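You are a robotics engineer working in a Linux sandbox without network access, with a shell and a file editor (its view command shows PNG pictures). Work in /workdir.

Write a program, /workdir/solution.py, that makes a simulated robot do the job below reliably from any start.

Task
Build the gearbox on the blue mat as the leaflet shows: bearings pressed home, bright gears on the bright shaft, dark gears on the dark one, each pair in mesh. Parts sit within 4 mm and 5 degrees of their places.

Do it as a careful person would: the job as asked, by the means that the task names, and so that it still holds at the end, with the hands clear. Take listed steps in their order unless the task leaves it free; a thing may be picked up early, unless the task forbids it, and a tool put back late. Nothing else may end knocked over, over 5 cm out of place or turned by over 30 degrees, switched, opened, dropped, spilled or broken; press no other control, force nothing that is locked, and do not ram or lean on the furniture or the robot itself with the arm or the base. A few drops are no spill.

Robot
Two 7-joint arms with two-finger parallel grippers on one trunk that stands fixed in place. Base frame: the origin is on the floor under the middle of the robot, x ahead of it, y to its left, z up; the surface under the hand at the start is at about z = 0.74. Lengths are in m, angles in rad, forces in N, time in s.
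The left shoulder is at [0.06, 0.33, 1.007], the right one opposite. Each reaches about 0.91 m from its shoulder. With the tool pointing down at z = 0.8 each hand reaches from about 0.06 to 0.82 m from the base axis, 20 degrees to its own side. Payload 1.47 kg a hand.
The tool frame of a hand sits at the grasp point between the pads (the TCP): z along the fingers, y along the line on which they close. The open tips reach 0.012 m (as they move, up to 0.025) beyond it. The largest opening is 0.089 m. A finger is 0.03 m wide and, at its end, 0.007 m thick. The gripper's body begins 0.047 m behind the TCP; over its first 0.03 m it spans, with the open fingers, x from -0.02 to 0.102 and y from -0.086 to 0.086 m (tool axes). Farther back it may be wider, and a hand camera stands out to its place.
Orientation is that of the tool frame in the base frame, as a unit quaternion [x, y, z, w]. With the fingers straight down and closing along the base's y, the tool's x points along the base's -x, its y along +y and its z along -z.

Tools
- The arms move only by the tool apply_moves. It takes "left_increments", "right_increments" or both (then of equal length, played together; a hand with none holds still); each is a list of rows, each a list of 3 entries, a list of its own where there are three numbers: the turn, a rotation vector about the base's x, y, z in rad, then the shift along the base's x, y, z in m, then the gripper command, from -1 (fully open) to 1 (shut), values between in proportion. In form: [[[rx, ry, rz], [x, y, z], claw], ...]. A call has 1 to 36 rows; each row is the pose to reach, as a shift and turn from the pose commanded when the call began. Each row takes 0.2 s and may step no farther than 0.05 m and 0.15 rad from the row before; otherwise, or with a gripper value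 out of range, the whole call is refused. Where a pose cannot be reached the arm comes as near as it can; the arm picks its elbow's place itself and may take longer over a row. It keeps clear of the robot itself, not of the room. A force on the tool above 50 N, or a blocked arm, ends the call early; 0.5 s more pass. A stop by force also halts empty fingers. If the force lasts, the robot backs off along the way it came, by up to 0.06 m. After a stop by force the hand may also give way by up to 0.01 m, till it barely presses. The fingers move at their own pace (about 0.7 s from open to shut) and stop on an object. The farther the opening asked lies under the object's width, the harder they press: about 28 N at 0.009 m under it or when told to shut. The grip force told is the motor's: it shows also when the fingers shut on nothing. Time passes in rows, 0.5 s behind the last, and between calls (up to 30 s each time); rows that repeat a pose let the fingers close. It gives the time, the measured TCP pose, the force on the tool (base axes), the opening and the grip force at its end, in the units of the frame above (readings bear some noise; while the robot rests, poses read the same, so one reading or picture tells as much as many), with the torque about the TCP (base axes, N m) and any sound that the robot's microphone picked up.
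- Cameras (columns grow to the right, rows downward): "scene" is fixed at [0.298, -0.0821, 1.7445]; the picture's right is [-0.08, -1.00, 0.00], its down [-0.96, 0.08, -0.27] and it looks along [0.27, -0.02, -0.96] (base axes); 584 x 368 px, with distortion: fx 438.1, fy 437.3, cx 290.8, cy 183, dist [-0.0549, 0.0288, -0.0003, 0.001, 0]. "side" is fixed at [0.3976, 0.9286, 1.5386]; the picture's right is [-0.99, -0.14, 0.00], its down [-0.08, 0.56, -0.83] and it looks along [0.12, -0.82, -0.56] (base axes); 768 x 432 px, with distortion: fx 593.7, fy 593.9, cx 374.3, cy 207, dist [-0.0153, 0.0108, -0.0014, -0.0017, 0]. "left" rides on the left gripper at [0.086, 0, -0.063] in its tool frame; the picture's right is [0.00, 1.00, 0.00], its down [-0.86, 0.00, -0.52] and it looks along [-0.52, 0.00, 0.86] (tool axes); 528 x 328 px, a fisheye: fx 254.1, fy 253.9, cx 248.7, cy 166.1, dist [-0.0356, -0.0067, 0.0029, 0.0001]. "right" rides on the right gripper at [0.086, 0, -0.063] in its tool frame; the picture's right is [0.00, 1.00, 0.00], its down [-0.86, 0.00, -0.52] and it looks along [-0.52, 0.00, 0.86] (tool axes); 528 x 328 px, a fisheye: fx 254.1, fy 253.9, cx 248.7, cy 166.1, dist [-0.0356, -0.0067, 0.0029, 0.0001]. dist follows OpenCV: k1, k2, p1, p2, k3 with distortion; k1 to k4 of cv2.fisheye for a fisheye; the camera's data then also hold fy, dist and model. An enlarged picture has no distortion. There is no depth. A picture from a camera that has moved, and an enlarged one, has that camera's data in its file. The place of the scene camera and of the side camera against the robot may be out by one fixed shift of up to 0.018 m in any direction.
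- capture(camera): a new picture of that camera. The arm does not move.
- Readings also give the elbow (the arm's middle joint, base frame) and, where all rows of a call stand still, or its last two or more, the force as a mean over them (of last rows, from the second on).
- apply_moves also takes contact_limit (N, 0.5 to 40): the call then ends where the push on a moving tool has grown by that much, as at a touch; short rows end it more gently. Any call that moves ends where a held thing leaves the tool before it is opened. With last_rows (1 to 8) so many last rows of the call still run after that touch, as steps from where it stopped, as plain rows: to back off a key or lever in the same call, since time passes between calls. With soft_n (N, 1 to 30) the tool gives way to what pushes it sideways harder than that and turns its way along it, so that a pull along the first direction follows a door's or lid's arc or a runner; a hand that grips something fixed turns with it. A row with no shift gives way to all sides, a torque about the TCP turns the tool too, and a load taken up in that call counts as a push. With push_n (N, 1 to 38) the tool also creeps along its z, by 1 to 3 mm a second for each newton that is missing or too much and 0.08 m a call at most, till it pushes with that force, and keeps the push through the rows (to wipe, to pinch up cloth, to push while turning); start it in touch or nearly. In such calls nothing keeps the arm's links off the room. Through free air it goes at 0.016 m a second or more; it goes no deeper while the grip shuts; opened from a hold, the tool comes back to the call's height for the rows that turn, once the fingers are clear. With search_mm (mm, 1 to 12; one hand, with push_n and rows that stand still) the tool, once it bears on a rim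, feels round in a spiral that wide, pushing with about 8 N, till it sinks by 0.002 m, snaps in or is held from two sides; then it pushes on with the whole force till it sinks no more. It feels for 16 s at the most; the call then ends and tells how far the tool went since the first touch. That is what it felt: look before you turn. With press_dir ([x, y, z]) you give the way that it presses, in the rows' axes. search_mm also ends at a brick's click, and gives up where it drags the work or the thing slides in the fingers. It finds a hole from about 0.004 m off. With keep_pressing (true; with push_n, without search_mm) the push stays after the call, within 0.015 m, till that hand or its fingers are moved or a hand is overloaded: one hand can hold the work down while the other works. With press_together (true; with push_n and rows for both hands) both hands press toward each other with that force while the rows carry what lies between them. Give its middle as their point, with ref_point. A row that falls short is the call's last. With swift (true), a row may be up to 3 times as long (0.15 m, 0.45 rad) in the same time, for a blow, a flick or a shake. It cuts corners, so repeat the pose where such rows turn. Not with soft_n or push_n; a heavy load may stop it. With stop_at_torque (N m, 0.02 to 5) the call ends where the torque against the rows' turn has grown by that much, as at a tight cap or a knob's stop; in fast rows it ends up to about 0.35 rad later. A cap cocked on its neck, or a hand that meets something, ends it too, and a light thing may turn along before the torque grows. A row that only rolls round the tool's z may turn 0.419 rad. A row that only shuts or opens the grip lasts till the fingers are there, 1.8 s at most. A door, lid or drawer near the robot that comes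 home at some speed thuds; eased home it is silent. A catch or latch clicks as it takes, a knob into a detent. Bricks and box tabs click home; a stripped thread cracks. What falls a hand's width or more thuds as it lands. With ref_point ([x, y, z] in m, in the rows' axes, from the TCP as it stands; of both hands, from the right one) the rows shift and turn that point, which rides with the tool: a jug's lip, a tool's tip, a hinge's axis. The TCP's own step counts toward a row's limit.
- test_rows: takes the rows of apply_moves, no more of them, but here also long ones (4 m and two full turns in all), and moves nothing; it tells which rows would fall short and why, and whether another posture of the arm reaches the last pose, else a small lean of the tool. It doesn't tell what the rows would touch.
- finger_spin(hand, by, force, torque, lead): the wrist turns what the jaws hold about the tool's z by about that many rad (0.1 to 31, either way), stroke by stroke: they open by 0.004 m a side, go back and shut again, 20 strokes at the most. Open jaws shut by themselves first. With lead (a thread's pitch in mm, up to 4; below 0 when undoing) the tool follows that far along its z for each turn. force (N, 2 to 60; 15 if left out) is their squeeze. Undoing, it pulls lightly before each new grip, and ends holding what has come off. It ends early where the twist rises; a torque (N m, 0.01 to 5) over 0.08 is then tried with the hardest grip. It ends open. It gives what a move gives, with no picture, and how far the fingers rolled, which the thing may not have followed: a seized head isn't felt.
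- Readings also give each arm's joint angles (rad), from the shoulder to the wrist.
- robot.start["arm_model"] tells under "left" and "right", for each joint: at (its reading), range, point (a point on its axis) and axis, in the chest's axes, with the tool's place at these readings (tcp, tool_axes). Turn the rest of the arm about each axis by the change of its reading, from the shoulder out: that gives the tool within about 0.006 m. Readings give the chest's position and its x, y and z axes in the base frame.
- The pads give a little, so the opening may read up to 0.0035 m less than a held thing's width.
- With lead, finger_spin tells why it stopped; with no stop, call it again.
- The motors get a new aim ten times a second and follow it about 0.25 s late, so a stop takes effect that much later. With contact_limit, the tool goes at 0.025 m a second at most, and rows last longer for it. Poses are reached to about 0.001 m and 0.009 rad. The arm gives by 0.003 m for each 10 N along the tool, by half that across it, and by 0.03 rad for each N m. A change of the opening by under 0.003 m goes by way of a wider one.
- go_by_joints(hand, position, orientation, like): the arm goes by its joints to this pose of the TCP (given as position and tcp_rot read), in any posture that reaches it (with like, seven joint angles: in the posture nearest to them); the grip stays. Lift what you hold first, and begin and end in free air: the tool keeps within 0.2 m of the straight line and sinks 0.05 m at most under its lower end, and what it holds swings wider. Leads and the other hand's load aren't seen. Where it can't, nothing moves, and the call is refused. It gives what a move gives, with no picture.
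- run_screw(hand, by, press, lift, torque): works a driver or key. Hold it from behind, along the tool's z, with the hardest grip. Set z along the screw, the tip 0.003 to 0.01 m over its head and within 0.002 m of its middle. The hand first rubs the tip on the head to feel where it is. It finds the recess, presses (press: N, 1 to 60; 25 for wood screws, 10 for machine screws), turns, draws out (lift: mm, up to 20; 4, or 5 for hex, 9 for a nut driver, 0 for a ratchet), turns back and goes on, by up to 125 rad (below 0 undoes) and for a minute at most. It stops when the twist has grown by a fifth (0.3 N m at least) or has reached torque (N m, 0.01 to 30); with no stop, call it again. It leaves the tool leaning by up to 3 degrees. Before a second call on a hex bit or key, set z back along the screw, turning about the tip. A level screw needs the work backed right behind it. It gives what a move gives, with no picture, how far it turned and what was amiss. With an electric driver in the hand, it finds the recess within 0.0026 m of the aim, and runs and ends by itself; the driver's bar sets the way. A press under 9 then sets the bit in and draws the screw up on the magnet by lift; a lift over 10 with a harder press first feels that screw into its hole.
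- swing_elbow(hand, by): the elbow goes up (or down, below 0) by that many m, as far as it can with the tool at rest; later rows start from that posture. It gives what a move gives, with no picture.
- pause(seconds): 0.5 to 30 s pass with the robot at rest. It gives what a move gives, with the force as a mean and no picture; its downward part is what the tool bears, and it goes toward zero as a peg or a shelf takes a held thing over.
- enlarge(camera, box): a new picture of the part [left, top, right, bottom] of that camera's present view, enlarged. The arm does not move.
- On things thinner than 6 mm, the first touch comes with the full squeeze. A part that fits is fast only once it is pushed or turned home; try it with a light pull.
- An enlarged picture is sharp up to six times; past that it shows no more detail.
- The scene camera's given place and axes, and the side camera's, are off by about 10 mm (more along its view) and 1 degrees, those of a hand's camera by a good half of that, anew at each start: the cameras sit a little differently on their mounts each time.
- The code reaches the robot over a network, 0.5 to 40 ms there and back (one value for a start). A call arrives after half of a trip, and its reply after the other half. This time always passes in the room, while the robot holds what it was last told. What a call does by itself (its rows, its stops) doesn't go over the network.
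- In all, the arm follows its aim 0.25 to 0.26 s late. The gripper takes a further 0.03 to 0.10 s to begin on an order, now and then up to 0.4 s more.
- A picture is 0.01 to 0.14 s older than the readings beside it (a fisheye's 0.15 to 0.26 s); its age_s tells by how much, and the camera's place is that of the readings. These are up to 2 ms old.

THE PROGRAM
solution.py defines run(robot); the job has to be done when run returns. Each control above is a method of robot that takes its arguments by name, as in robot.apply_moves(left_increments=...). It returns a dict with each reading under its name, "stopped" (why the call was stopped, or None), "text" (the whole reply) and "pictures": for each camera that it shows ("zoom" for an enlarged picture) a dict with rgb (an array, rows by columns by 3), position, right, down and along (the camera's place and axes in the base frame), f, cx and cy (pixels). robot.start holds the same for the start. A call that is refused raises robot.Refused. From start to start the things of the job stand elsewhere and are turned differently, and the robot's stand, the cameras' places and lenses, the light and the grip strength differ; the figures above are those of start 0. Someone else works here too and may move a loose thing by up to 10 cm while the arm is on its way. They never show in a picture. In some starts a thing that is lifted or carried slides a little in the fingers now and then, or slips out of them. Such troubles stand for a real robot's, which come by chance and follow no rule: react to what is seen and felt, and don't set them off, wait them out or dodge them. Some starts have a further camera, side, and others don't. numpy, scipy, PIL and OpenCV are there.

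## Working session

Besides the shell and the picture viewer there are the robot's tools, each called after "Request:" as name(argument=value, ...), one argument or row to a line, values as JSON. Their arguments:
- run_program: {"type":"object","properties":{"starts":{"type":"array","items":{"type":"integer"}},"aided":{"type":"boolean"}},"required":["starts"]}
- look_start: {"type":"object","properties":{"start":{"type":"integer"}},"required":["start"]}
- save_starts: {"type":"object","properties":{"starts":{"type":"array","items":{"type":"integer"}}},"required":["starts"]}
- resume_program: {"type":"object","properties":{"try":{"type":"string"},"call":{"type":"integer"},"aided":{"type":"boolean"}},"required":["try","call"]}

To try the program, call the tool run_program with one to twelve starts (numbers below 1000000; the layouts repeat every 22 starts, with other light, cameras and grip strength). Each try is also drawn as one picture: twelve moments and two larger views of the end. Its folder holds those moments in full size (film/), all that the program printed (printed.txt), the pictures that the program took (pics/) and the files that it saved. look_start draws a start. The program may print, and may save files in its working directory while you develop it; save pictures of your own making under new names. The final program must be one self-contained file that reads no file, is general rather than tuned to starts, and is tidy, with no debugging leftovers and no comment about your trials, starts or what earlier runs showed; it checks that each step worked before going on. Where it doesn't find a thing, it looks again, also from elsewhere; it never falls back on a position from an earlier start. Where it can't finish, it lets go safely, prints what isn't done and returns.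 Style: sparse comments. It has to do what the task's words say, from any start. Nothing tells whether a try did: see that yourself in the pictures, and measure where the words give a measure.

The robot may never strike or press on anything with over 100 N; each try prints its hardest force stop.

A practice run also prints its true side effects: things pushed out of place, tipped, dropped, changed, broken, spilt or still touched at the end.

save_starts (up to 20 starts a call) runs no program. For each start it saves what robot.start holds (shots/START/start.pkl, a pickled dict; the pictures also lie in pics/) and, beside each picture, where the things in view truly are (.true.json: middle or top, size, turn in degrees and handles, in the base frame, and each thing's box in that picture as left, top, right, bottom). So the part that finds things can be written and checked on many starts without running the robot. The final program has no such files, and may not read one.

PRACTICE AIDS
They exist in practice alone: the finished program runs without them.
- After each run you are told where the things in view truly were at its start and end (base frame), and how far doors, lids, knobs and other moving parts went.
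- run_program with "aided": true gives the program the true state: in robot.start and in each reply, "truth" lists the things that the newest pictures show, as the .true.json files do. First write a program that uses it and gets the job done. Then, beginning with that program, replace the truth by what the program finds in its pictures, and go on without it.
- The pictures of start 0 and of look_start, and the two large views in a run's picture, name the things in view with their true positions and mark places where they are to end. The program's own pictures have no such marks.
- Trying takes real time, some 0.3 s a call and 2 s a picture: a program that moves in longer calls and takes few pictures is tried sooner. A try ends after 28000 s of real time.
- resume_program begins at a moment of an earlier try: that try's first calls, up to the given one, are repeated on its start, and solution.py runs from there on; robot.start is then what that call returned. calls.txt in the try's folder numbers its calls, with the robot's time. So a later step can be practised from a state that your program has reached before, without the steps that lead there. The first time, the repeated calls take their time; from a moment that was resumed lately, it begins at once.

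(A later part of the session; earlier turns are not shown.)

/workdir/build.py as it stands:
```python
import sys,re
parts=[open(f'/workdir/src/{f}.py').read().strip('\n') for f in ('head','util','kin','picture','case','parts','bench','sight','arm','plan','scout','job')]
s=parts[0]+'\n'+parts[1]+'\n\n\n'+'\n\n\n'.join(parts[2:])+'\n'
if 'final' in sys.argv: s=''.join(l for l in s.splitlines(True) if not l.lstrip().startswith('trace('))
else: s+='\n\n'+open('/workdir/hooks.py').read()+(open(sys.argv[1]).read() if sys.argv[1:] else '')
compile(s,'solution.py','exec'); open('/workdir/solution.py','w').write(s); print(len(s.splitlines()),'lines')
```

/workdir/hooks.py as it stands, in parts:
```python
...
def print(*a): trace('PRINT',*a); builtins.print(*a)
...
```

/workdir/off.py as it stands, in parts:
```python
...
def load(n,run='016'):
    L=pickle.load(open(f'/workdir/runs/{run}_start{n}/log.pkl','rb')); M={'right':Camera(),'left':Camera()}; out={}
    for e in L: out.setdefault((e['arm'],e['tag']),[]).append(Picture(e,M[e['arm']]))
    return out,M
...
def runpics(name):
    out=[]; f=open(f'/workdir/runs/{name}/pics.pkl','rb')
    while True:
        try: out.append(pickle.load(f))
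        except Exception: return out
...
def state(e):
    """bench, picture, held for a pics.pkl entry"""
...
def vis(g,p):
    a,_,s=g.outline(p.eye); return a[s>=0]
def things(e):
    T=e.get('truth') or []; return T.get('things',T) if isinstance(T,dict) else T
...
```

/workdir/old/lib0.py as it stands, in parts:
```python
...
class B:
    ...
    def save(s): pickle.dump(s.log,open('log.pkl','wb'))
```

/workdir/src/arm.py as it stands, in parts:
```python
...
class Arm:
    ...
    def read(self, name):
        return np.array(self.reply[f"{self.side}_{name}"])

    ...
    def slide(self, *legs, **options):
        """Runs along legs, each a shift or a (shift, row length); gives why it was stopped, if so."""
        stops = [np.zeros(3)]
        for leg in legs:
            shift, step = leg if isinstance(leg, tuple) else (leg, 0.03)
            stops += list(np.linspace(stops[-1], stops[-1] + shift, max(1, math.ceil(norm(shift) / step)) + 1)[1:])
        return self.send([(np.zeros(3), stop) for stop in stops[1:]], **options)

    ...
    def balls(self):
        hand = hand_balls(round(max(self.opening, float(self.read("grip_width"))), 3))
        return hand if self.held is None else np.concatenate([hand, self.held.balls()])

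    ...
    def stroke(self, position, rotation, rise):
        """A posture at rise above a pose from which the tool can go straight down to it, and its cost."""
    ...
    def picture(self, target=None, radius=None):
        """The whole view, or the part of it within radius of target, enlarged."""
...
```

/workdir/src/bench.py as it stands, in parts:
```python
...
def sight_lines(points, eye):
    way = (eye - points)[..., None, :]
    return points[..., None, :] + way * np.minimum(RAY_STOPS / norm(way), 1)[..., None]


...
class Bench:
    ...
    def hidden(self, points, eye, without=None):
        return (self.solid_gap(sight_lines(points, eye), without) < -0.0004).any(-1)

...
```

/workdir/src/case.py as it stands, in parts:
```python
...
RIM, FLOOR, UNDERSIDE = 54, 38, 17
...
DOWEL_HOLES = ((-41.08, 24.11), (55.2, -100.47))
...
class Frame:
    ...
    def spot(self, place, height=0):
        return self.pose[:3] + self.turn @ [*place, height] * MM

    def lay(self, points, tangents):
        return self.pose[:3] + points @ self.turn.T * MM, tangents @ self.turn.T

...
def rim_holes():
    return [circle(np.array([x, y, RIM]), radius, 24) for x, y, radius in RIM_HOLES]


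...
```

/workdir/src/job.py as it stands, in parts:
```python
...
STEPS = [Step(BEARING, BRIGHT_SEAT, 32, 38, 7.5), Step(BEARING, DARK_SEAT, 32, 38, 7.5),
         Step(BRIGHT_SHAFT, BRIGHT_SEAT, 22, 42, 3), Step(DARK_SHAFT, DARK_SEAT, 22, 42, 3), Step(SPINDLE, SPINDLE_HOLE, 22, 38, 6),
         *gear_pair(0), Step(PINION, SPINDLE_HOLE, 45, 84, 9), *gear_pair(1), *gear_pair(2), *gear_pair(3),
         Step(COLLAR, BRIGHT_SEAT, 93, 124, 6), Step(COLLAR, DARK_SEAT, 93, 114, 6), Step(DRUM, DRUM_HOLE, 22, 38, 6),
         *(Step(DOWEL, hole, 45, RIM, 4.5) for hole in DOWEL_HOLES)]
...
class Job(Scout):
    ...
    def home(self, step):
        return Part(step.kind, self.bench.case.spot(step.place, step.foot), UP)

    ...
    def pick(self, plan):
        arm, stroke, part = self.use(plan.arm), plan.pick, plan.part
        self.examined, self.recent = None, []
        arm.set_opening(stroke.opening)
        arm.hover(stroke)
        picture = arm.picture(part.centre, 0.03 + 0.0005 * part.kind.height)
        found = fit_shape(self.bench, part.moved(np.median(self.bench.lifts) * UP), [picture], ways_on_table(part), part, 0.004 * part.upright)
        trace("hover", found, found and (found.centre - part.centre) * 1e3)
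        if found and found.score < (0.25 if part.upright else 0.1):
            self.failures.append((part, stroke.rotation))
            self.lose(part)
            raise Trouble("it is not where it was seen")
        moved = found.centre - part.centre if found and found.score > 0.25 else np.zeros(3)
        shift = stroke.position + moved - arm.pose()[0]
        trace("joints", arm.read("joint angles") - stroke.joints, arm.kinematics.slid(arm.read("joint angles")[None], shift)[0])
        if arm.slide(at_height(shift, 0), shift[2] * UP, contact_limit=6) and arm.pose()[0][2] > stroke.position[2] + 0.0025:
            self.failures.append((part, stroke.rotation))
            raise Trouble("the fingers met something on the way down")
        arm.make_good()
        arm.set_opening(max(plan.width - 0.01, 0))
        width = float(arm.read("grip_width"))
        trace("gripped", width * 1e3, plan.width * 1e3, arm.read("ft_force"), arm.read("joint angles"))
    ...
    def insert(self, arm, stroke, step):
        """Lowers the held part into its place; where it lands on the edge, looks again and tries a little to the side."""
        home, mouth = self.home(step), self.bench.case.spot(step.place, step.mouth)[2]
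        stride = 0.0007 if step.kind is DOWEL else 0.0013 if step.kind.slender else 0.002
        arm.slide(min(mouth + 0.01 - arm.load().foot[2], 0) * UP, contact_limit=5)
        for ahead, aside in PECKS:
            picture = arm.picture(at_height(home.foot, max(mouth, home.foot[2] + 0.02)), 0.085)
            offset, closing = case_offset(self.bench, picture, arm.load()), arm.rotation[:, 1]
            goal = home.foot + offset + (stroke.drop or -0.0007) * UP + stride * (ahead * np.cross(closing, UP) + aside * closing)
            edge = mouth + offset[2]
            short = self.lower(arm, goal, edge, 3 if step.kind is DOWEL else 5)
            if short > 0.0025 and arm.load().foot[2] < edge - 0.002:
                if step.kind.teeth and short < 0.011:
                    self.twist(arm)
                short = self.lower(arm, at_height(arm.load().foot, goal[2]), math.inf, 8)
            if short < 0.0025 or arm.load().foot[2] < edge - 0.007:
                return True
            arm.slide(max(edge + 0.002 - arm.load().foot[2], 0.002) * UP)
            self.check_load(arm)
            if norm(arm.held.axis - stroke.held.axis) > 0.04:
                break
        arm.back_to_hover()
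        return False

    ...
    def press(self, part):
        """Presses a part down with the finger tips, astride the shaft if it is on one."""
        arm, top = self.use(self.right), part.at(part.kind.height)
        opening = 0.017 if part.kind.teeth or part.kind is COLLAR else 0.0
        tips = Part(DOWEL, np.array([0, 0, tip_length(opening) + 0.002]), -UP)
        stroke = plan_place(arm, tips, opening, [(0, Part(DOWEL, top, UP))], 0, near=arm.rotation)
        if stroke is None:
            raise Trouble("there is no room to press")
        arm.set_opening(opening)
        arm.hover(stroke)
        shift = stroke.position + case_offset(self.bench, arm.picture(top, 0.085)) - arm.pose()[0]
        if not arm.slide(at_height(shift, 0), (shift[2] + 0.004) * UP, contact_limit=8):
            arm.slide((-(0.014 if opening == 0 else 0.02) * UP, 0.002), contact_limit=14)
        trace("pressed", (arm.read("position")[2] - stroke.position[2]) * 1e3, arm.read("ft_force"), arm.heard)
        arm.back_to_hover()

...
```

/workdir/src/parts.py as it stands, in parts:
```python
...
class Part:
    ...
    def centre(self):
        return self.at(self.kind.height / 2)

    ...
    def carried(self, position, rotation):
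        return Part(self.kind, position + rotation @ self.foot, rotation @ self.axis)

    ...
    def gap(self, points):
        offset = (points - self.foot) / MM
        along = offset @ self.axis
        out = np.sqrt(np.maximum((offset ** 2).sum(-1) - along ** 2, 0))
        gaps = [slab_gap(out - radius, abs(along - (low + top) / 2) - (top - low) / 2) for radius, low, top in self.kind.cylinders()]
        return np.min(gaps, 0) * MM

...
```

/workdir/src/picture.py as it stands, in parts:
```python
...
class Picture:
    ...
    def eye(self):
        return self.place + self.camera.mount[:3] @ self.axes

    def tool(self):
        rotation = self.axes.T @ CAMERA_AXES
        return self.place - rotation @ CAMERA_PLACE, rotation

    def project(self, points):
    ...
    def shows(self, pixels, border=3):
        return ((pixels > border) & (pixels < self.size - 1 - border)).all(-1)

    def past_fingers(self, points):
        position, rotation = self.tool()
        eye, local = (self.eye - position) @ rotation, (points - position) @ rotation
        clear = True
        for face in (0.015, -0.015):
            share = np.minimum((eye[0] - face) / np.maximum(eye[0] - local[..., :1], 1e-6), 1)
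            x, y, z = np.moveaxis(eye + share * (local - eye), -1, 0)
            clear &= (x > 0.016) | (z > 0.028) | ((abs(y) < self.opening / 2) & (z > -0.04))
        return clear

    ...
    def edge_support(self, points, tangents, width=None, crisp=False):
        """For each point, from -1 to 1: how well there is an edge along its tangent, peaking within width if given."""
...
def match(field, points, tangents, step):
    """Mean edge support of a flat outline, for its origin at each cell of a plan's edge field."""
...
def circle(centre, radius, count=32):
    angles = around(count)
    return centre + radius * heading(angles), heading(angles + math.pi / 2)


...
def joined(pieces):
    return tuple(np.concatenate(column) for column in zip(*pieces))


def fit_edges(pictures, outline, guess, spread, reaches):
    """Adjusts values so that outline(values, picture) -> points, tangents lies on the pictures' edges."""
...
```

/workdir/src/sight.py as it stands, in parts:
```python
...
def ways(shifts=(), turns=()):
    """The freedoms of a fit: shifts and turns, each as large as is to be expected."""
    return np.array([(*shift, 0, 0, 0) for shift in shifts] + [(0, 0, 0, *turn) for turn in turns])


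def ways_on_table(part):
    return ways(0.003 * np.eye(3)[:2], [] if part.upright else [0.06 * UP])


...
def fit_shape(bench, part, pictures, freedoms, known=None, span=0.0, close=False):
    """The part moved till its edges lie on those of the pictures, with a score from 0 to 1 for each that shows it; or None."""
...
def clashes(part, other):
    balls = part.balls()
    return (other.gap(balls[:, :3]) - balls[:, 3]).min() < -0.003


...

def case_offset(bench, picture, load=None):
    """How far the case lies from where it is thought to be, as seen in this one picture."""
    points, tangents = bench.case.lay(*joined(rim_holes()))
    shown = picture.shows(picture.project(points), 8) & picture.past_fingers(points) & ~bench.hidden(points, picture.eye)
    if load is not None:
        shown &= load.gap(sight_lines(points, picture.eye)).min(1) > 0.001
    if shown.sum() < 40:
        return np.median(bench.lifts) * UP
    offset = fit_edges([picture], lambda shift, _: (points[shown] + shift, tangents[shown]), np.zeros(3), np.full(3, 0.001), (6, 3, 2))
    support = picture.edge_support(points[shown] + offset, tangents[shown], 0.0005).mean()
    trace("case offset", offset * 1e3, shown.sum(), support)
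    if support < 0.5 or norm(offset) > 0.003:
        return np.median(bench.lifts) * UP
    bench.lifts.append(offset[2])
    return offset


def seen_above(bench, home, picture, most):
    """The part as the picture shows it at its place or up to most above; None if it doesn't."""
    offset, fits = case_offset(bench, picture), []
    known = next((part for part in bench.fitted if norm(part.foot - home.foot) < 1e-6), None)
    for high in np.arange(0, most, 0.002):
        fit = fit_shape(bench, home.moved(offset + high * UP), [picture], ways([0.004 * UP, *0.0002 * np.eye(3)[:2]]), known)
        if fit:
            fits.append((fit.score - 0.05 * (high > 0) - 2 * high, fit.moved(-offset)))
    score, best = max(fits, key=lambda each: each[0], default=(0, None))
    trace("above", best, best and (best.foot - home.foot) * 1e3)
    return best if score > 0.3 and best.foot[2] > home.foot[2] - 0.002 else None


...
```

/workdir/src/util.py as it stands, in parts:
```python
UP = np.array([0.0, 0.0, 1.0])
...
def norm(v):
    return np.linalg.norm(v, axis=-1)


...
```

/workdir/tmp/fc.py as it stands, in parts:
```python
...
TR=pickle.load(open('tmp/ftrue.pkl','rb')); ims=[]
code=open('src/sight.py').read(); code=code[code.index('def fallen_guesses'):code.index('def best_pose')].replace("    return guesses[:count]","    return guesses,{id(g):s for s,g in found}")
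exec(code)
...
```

View /workdir/tmp/m.png

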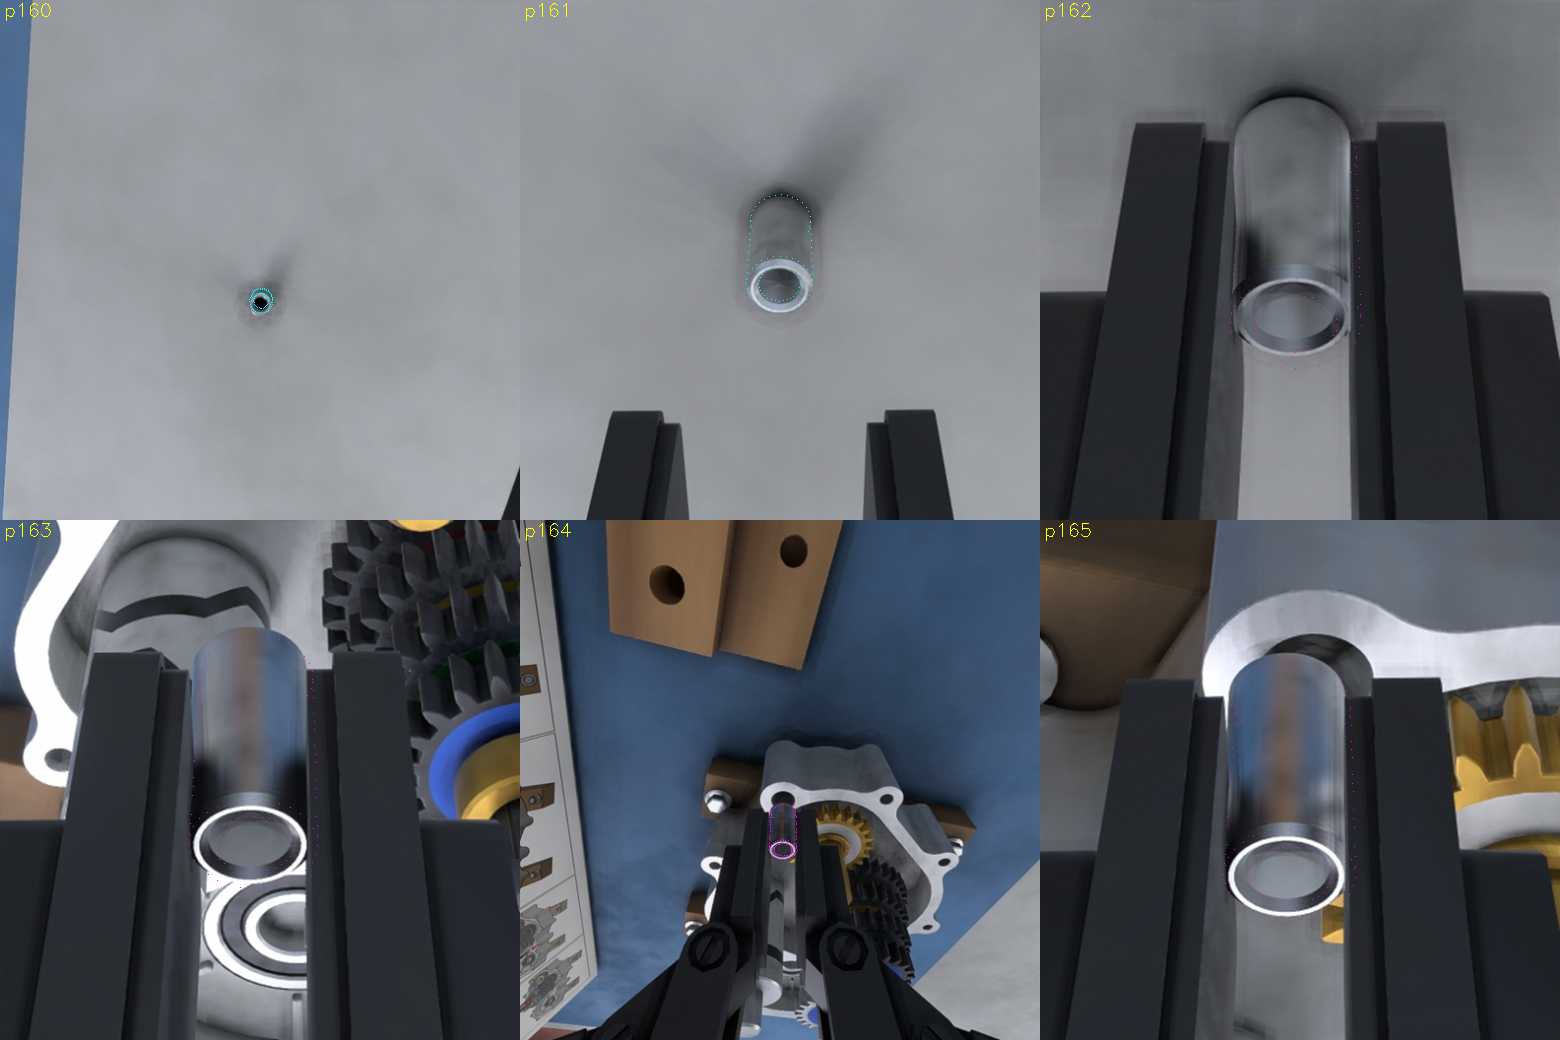

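```bash
cd /workdir && cat > tmp/a.py <<'E'
exec(open('/workdir/off.py').read())
E=runpics('026_start3'); ims=[]
for p in (165,167,169,171,173,175,177,179):
    B,pic,h=state(E[p-1]); c=h.carried(*pic.tool()); R=pic.tool()[1]
    B,pw,_=state(E[p]); off=case_offset(B,pw,c)
    hole=B.case.spot(DOWEL_HOLES[1],RIM)+off
    f=fit_shape(B,c,[pic],ways(0.003*np.eye(3)[:2]),None,0.003,True)
    t=min(things(E[p-1]),key=lambda t:norm(np.array(t['centre'])-c.centre))
    print(p,'off',off@R*1e3,'foot-hole',(c.foot-hole)@R*1e3,'fit-hole',(f.foot-hole)@R*1e3,round(f.score,2),'truth-hole',(np.array(t['centre'])-0.01*UP-hole)@R*1e3)
    im=pic.rgb.copy()
    for pts,col in ((circle(hole,0.00505,200)[0],(0,255,0)),(vis(f,pic),(255,0,255))):
        for q in pic.project(pts): cv2.circle(im,tuple(np.round(q).astype(int)),1,col,-1)
    ims.append(im[60:460,80:440])
Image.fromarray(np.vstack([np.hstack(ims[:4]),np.hstack(ims[4:])])).save('tmp/m.png')
print(E[164]['mount']*1e3)
E
timeout 500 python tmp/a.py
```

```text
165 off [0. 0. 0.] foot-hole [-0.51 -0.63 -3.17] fit-hole [ 0.28 -0.92 -3.16] 0.55 truth-hole [ 2.01 -0.82 -2.92]
167 off [0. 0. 0.] foot-hole [-0.62 -0.22 -2.07] fit-hole [ 0.19 -0.58 -2.06] 0.59 truth-hole [ 2.01 -0.82 -1.92]
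169 off [0. 0. 0.] foot-hole [-0.66 -0.46 -2.06] fit-hole [ 0.15 -0.82 -2.06] 0.58 truth-hole [ 2.01 -0.82 -1.92]
171 off [0. 0. 0.] foot-hole [ 1.37  0.41 -2.07] fit-hole [ 2.18  0.06 -2.06] 0.56 truth-hole [ 3.94 -0.3  -1.92]
173 off [0. 0. 0.] foot-hole [-0.79  0.06 -2.16] fit-hole [ 0.   -0.3  -2.16] 0.59 truth-hole [ 2.01 -0.82 -1.92]
175 off [0. 0. 0.] foot-hole [ 0.45  0.35 -2.38] fit-hole [ 1.2  -0.01 -2.38] 0.57 truth-hole [ 2.97 -0.56 -1.92]
177 off [0. 0. 0.] foot-hole [-0.98 -0.22 -2.2 ] fit-hole [-0.26 -0.56 -2.2 ] 0.57 truth-hole [ 2.01 -0.82 -1.92]
179 off [0. 0. 0.] foot-hole [ 0.59 -0.58 -2.17] fit-hole [ 1.34 -0.93 -2.17] 0.56 truth-hole [ 3.23 -1.52 -1.92]
[ 1.64 -3.31  3.77  6.38 -3.89 -2.92]
```

View /workdir/tmp/m.png

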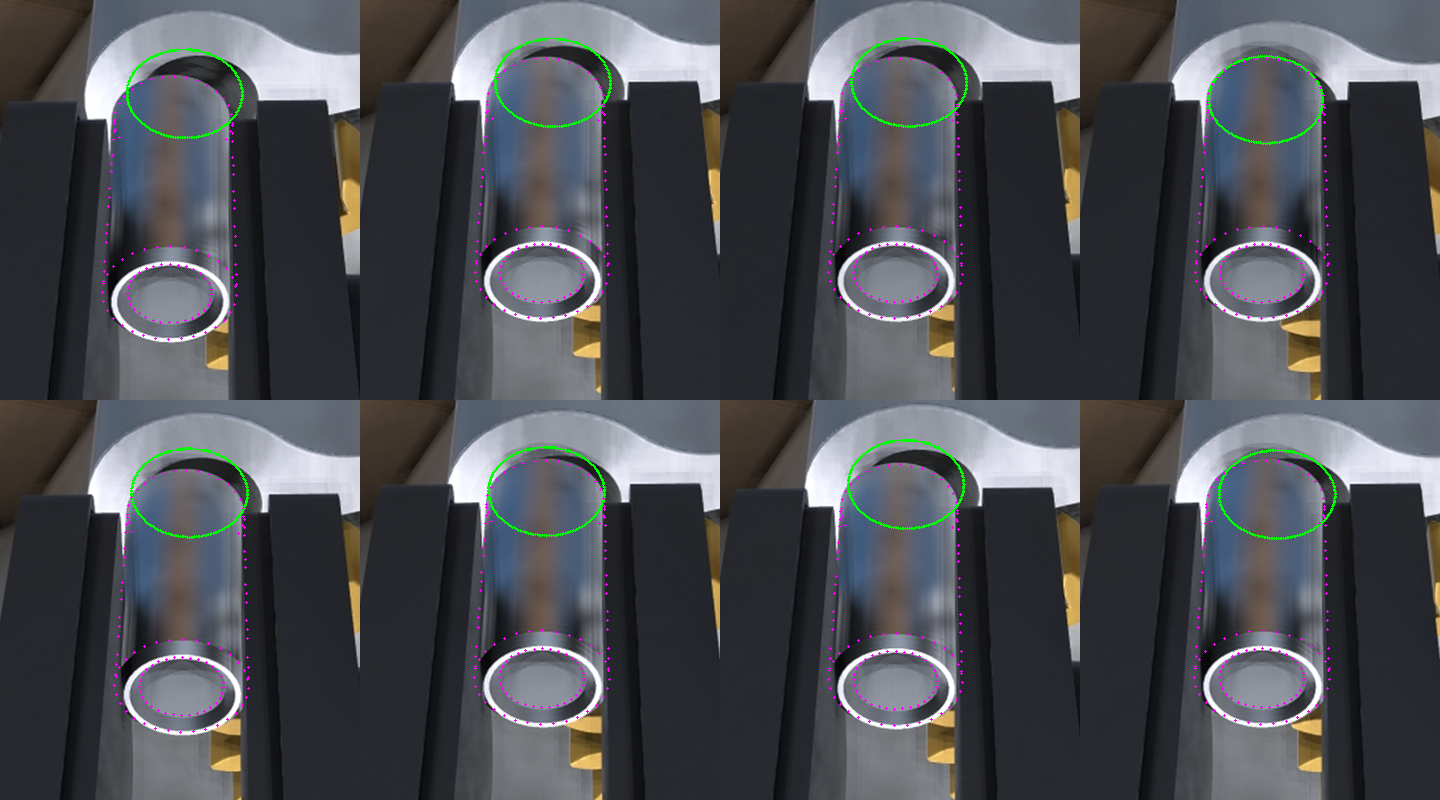

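```bash
cd /workdir && cat > tmp/a.py <<'E'
exec(open('/workdir/off.py').read())
import re
ims=[]
for d in sorted(glob.glob('/workdir/runs/026_*')):
    name=d.split('/')[-1]; L=open(d+'/log.txt').read().splitlines()
    A=[]
    for l in L:
        m=re.match(r'\d+s #\d+ p(\d+) case offset \[(.*)\] (\d+) (.*)',l)
        if m: A.append([int(m[1]),*map(float,m[2].split()),int(m[3]),float(m[4])])
    A=np.array(A); print(name,len(A),'lowered',sum('lowered' in l for l in L),'median',np.median(A[:,1:4],0),'sd',A[:,1:4].std(0),'n<80',(A[:,4]<80).sum(),'sup<.6',(A[:,5]<0.6).sum())
E=runpics('026_start3')
for p in (148,150,164,166):
    B,pic,h=state(E[p-1]); load=h.carried(*pic.tool())
    points, tangents = B.case.lay(*joined(rim_holes()))
    a=pic.shows(pic.project(points), 8); b=pic.past_fingers(points); c=~B.hidden(points, pic.eye); dd=load.gap(sight_lines(points, pic.eye)).min(1) > 0.001
    print(p,a.sum(),(a&b).sum(),(a&b&c).sum(),(a&b&c&dd).sum())
    im=pic.rgb.copy()
    for m,col in ((a,(255,0,0)),(a&b,(255,255,0)),(a&b&c&dd,(0,255,0))):
        for q in pic.project(points[m]): im[int(q[1]),int(q[0])]=col
    ims.append(im)
Image.fromarray(np.hstack([ims[0],ims[2]])).resize((1584,792)).save('tmp/m.png')
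E
timeout 500 python tmp/a.py; grep "case offset" runs/026_start3/log.txt | tail -8
```

```text
026_start0 43 lowered 24 median [-0.02  0.3   0.31] sd [0.21 0.22 0.49] n<80 3 sup<.6 0
026_start14 23 lowered 13 median [ 0.32 -0.21  0.39] sd [0.23 0.33 0.39] n<80 4 sup<.6 0
026_start2 53 lowered 31 median [0.19 0.16 0.17] sd [0.23 0.25 0.32] n<80 10 sup<.6 0
026_start3 51 lowered 67 median [-0.41  0.22  0.27] sd [0.52 0.39 0.34] n<80 12 sup<.6 0
026_start7 51 lowered 34 median [-0.07  0.24  0.15] sd [0.18 0.21 0.25] n<80 9 sup<.6 0
026_start9 45 lowered 25 median [-0.12  0.09  0.24] sd [0.26 0.25 0.27] n<80 6 sup<.6 0
148 144 46 46 42
150 144 54 54 45
164 264 36 36 30
166 264 21 21 11
716s #426 p148 case offset [0.58 0.76 0.6 ] 42 0.98
719s #430 p150 case offset [0.89 0.65 0.75] 45 0.86
722s #434 p152 case offset [0.49 0.89 0.48] 42 0.88
726s #438 p154 case offset [0.49 0.68 0.47] 43 0.91
738s #450 p159 case offset [0.37 0.73 0.16] 96 0.87
823s #535 p199 case offset [-1.31  0.19  0.79] 48 0.95
914s #625 p239 case offset [-1.09  0.23  0.69] 43 0.97
919s #629 p240 case offset [-1.29  0.53  0.74] 96 0.85
```

View /workdir/tmp/m.png

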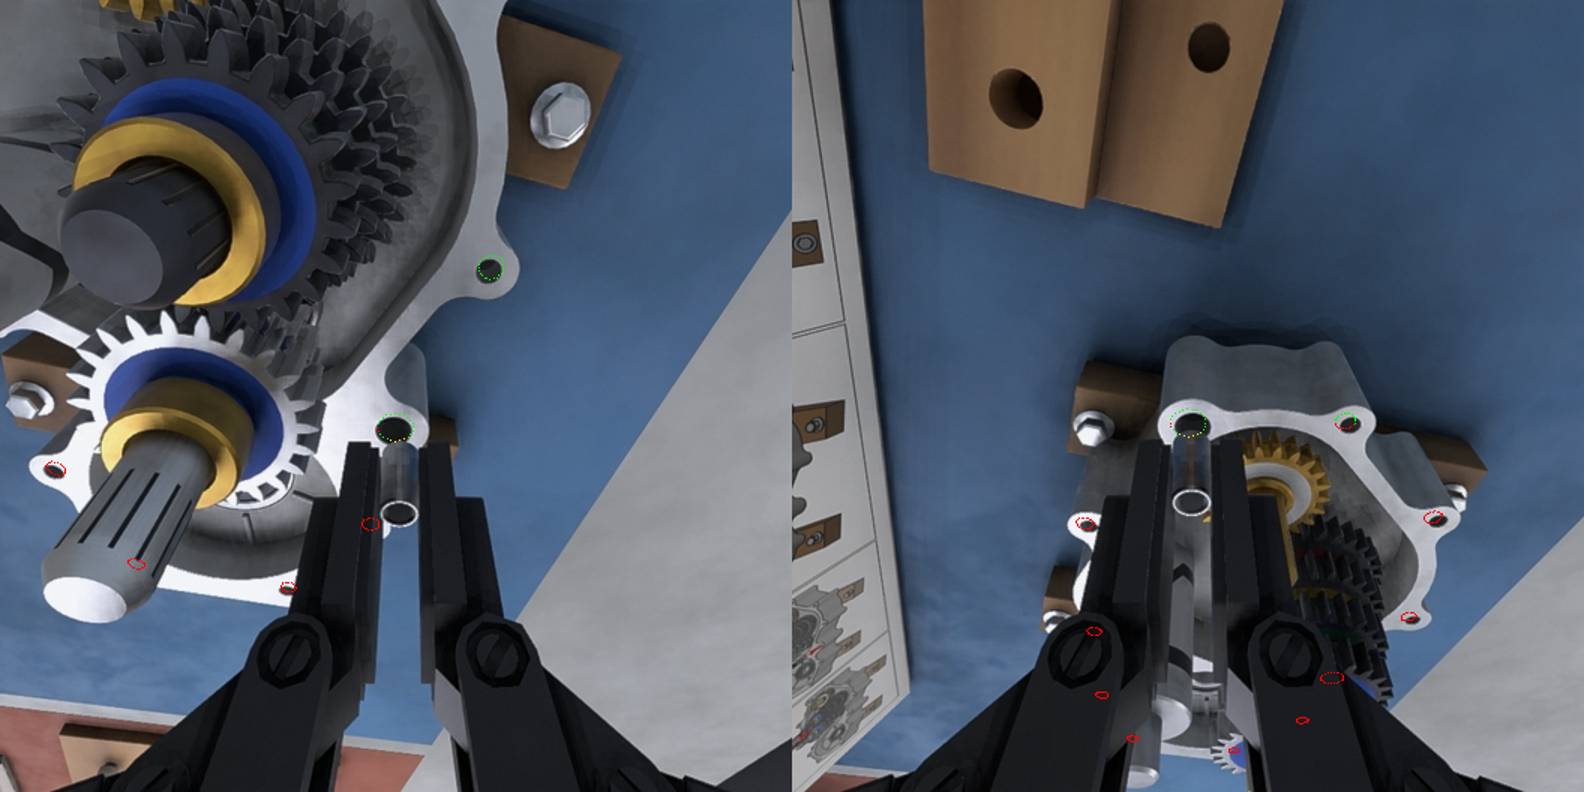

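```bash
cd /workdir && python - <<'E'
p='src/picture.py'; s=open(p).read()
s=s.replace('''            clear &= (x > 0.016) | (z > 0.028) | ((abs(y) < self.opening / 2) & (z > -0.04))
''','''            out = abs(y) - self.opening / 2
            clear &= (x > 0.016) | (z > 0.028) | (((out < 0) | (out > np.interp(z, [-0.05, -0.01, 0.01], [0.06, 0.024, 0.017]))) & (z > -0.04))
''')
open(p,'w').write(s)
E
cat > tmp/a.py <<'E'
exec(open('/workdir/off.py').read())
import re
ims=[]
for d in sorted(glob.glob('/workdir/runs/026_*')):
    name=d.split('/')[-1]; L=open(d+'/log.txt').read().splitlines()
    A=[]
    for l in L:
        m=re.match(r'\d+s #\d+ p(\d+) held \[(.*?)\] look (\S+) \[(.*?)\]',l)
        if m and float(m[3])>0.4: A.append([*map(float,m[4].split())])
    A=np.array(A); print(name,len(A),np.median(A,0),A.std(0))
for name,p in (('026_start3',148),('026_start3',164),('026_start0',116),('026_start0',44),('026_start0',117),('026_start0',80)):
    E=runpics(name); B,pic,h=state(E[p-1])
    pos,R=pic.tool(); u,v=np.meshgrid(np.arange(pic.size[0]),np.arange(pic.size[1]))
    rays=np.stack([(u-pic.centre[0])/pic.focus[0],(v-pic.centre[1])/pic.focus[1],np.ones(u.shape)],-1)@pic.axes
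    m=pic.past_fingers(pic.eye+0.2*rays); im=pic.rgb.copy(); im[~m]=(im[~m]*0.6+[100,0,0]).astype(np.uint8); ims.append(cv2.resize(im,(450,450)))
Image.fromarray(np.vstack([np.hstack(ims[:3]),np.hstack(ims[3:])])).save('tmp/m.png')
E
timeout 500 python tmp/a.py
```

```text
026_start0 18 [-0.12 -0.11 -0.05] [0.93 0.13 0.66]
026_start14 8 [ 0.14  0.3  -0.28] [0.6  0.13 0.55]
026_start2 21 [-0.14  0.07 -0.06] [0.91 0.12 0.77]
026_start3 21 [-0.12 -0.29 -0.03] [0.65 0.13 0.53]
026_start7 21 [ 0.19  0.11 -0.29] [0.69 0.15 0.65]
026_start9 21 [-0.07 -0.13 -0.03] [0.58 0.15 0.55]
```

View /workdir/tmp/m.png

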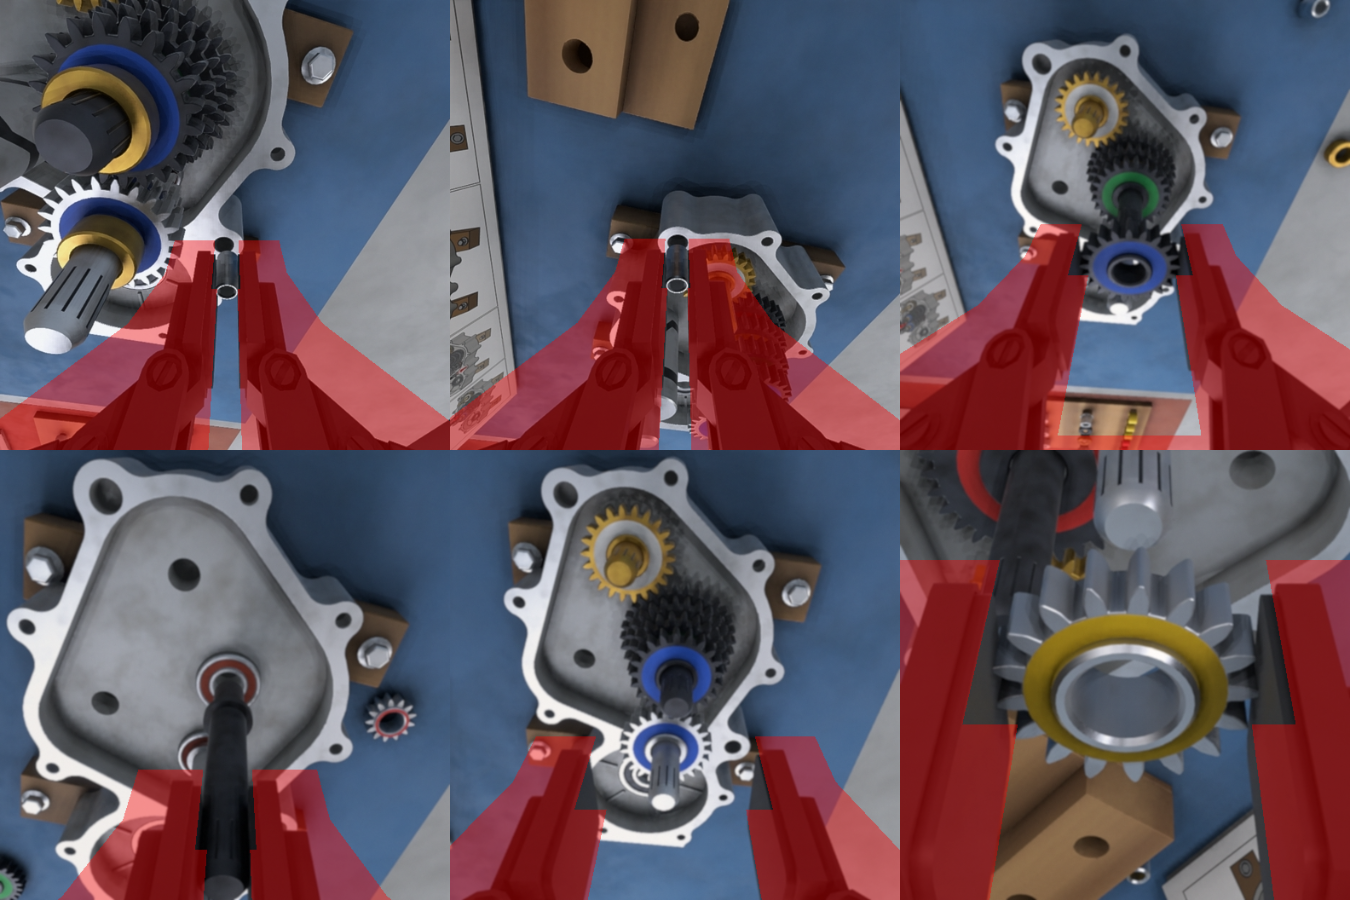

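```bash
cd /workdir && python - <<'E'
p='src/picture.py'; s=open(p).read()
s=s.replace("for face in (0.015, -0.015):","for face in (0.015, 0.005, -0.005, -0.015):")
s=s.replace("np.interp(z, [-0.05, -0.01, 0.01], [0.06, 0.024, 0.017])","np.interp(z, [-0.05, -0.015, 0.01], [0.05, 0.019, 0.012])")
open(p,'w').write(s)
p='src/sight.py'; s=open(p).read()
a=s.index("def case_offset"); b=s.index("def seen_above")
s=s[:a]+'''def case_offset(bench, picture, place, load=None, guess=None):
    """How far this place of the case lies from where it is thought to be, as seen in this one picture."""
    guess = np.median(bench.lifts) * UP if guess is None else guess
    points, tangents = bench.case.lay(*joined(rim_holes()))
    shown = picture.shows(picture.project(points), 8) & picture.past_fingers(points) & ~bench.hidden(points, picture.eye)
    if load is not None:
        shown &= load.gap(sight_lines(points, picture.eye)).min(1) > 0.001
    if shown.sum() < 30:
        return guess

    def holes(change, _):
        return points[shown] + change[:3] + change[3] * np.cross(UP, points[shown] - place), tangents[shown]

    change = fit_edges([picture], holes, np.append(guess, 0), np.array([0.001, 0.001, 0.0005, 0.008]), (6, 3, 2))
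    support = picture.edge_support(*holes(change, picture), 0.0005).mean()
    trace("case offset", change * 1e3, shown.sum(), support)
    if support < 0.5 or norm(change[:3]) > 0.003:
        return guess
    bench.lifts.append(change[2])
    return change[:3]


'''+s[b:]
s=s.replace("case_offset(bench, picture), []","case_offset(bench, picture, home.foot), []")
s=s.replace('''    balls = part.balls()
    return (other.gap(balls[:, :3]) - balls[:, 3]).min() < -0.003
''','''    balls = part.balls()
    return min((other.gap(balls[:, :3]) - balls[:, 3]).min(), part.gap(other.centre)) < -0.003
''')
open(p,'w').write(s)
p='src/job.py'; s=open(p).read()
s=s.replace('''        arm.slide(min(mouth + 0.01 - arm.load().foot[2], 0) * UP, contact_limit=5)
''','''        offset, closing = None, arm.rotation[:, 1]
        arm.slide(min(mouth + 0.01 - arm.load().foot[2], 0) * UP, contact_limit=5)
''')
s=s.replace('''            offset, closing = case_offset(self.bench, picture, arm.load()), arm.rotation[:, 1]
            goal = home.foot + offset + (stroke.drop or -0.0007) * UP + stride * (ahead * np.cross(closing, UP) + aside * closing)
''','''            offset = case_offset(self.bench, picture, home.foot, arm.load(), offset)
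            aim = stride * ahead * np.cross(closing, UP) + (stride * aside - arm.held_look.centre[1]) * closing
            goal = home.foot + offset + aim + (stroke.drop or -0.0007) * UP
''')
s=s.replace("case_offset(self.bench, arm.picture(top, 0.085))","case_offset(self.bench, arm.picture(top, 0.085), top)")
open(p,'w').write(s)
E
cat > tmp/a.py <<'E'
exec(open('/workdir/off.py').read())
import re
def trace(*a): global LAST; LAST=a
for d in sorted(glob.glob('/workdir/runs/026_*'))[:]:
    name=d.split('/')[-1]; L=open(d+'/log.txt').read().splitlines(); E=runpics(name)
    ps=sorted({int(re.match(r'\d+s #\d+ p(\d+)',l)[1]) for l in L if ' lowered ' in l}); out=[]; state(E[-1])[0].lifts=[0.0]
    for p in ps:
        B,pic,h=state(E[p-1])
        if h is None or pic.size[0]/pic.focus[0]<0.7: continue
        load=h.carried(*pic.tool()); st=STEPS[len(B.fitted)]; LAST=None
        o=case_offset(B,pic,B.case.spot(st.place,st.foot),load)
        out.append([p,len(B.fitted),*(LAST[1] if LAST else [np.nan]*4),LAST[2] if LAST else 0,LAST[3] if LAST else 0])
    A=np.array(out); print(name,'n',len(A),'none',np.isnan(A[:,2]).sum(),'med',np.nanmedian(A[:,2:6],0),'sd',np.nanstd(A[:,2:6],0),'minsup',np.sort(A[A[:,6]>0,7])[:3])
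    if name.endswith('t3'): print(A[:38])
E
timeout 500 python tmp/a.py
```

```text
026_start0 n 21 none 0 med [ 0.03  0.39  0.37 -0.75] sd [0.16 0.2  0.35 1.42] minsup [0.74 0.78 0.79]
026_start14 n 10 none 0 med [ 0.33 -0.13  0.5   0.31] sd [0.23 0.34 0.19 0.4 ] minsup [0.9  0.94 0.96]
026_start2 n 27 none 0 med [ 0.14  0.27  0.17 -0.59] sd [0.21 0.23 0.28 0.61] minsup [0.87 0.91 0.92]
026_start3 n 63 none 0 med [-1.13  0.14  0.63 -0.31] sd [0.66 0.36 0.3  0.75] minsup [0.88 0.89 0.9 ]
[[ 23.     0.    -0.05  -0.16   0.59   0.2  144.     0.94]
 [ 31.     1.    -0.58  -0.17   0.75   0.17 118.     0.97]
 [ 33.     1.    -0.61  -0.09   0.17   0.55 107.     0.95]
 [ 41.     2.     0.2    0.31   0.26  -0.06 176.     0.97]
 [ 47.     3.    -0.39   0.15  -0.22   1.39 115.     0.96]
 [ 53.     4.    -0.96   0.44   0.53   0.   192.     0.94]
 [ 55.     4.    -1.04   0.31   0.37  -0.35 192.     0.94]
 [ 61.     5.    -0.84   0.42   0.08  -2.01 216.     0.97]
 [ 67.     6.    -0.41   0.93   0.58  -0.41 180.     0.95]
 [ 77.     7.    -0.94  -0.21   0.38  -0.51  96.     0.98]
 [ 83.     8.    -0.5    0.91   0.19  -1.18 168.     0.97]
 [ 93.     9.    -0.61   0.13  -0.01   0.29 144.     0.98]
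 [ 99.    10.     0.16  -0.1    0.67  -0.64 192.     0.98]
 [105.    11.    -0.45   0.2    0.48   0.16 144.     0.98]
 [111.    12.     0.4    0.16   0.36   0.17 192.     0.97]
 [118.    13.    -0.41   0.63   0.42   0.14 126.     0.98]
 [124.    14.     0.1    0.23   0.22  -0.22 190.     0.91]
 [130.    15.    -0.16   0.46  -0.01  -0.44 188.     0.96]
 [136.    16.    -0.15  -0.6   -0.16  -0.88  58.     0.97]
 [138.    16.     0.01  -0.63   0.35  -1.05  48.     0.89]
 [140.    16.    -0.19  -0.48   0.07  -0.78  51.     0.95]
 [142.    16.    -0.45  -0.69   0.45  -2.25  52.     0.97]
 [148.    17.     0.58   0.77   0.55  -0.22  66.     0.98]
 [150.    17.     0.86   0.71   0.63  -0.26  69.     0.9 ]
 [152.    17.     0.52   0.85   0.51  -0.49  66.     0.91]
 [154.    17.     0.48   0.7    0.43   0.26  67.     0.93]
 [156.    17.     0.57   0.96   0.28   0.25  63.     0.91]
 [158.    17.     0.83   0.92   0.54   0.38  62.     0.92]
 [164.    18.    -1.22   0.23   0.84   0.05  98.     0.95]
 [166.    18.    -1.28  -0.19   0.79   0.08  83.     0.91]
 [168.    18.    -1.15  -0.02   0.7   -0.55  82.     0.93]
 [170.    18.    -1.14   0.09   0.69  -0.31  82.     0.92]
 [172.    18.    -1.44   0.31   0.57   1.25  72.     0.95]
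 [174.    18.    -1.22   0.13   0.78  -0.56  83.     0.92]
 [176.    18.    -1.31  -0.03   0.7   -1.54  81.     0.91]
 [178.    18.    -1.19   0.12   0.87  -0.76  84.     0.92]
 [180.    18.    -1.29   0.14   0.73  -0.47  77.     0.96]
 [182.    18.    -1.13   0.13   0.66  -0.39  84.     0.93]]
026_start7 n 27 none 0 med [-0.09  0.24  0.22 -0.33] sd [0.22 0.17 0.22 0.71] minsup [0.9  0.91 0.91]
026_start9 n 23 none 0 med [-0.1   0.11  0.47  0.08] sd [0.27 0.27 0.27 0.51] minsup [0.88 0.9  0.9 ]
```

```bash
cd /workdir && python - <<'E'
p='src/job.py'; s=open(p).read()
s=s.replace('''ways_on_table(part), part, 0.004 * part.upright)
''','''ways_on_table(part), part, 0.004 * flat)
''')
s=s.replace('''        picture = arm.picture(part.centre, 0.03 + 0.0005 * part.kind.height)
        found =''','''        picture = arm.picture(part.centre, 0.03 + 0.0005 * part.kind.height)
        flat, tall = part.upright and not part.kind.long, part.upright and part.kind.long
        found =''')
s=s.replace('''        moved = found.centre - part.centre if found and found.score > 0.25 else np.zeros(3)
''','''        moved = (found.centre - part.centre) * ([0.5, 0.5, 1] if tall else 1) if found and found.score > 0.25 else np.zeros(3)
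''')
open(p,'w').write(s)
E
python build.py && timeout 100 python -c "import solution" ; rm -f log.txt pics.pkl
```

```text
2204 lines
```

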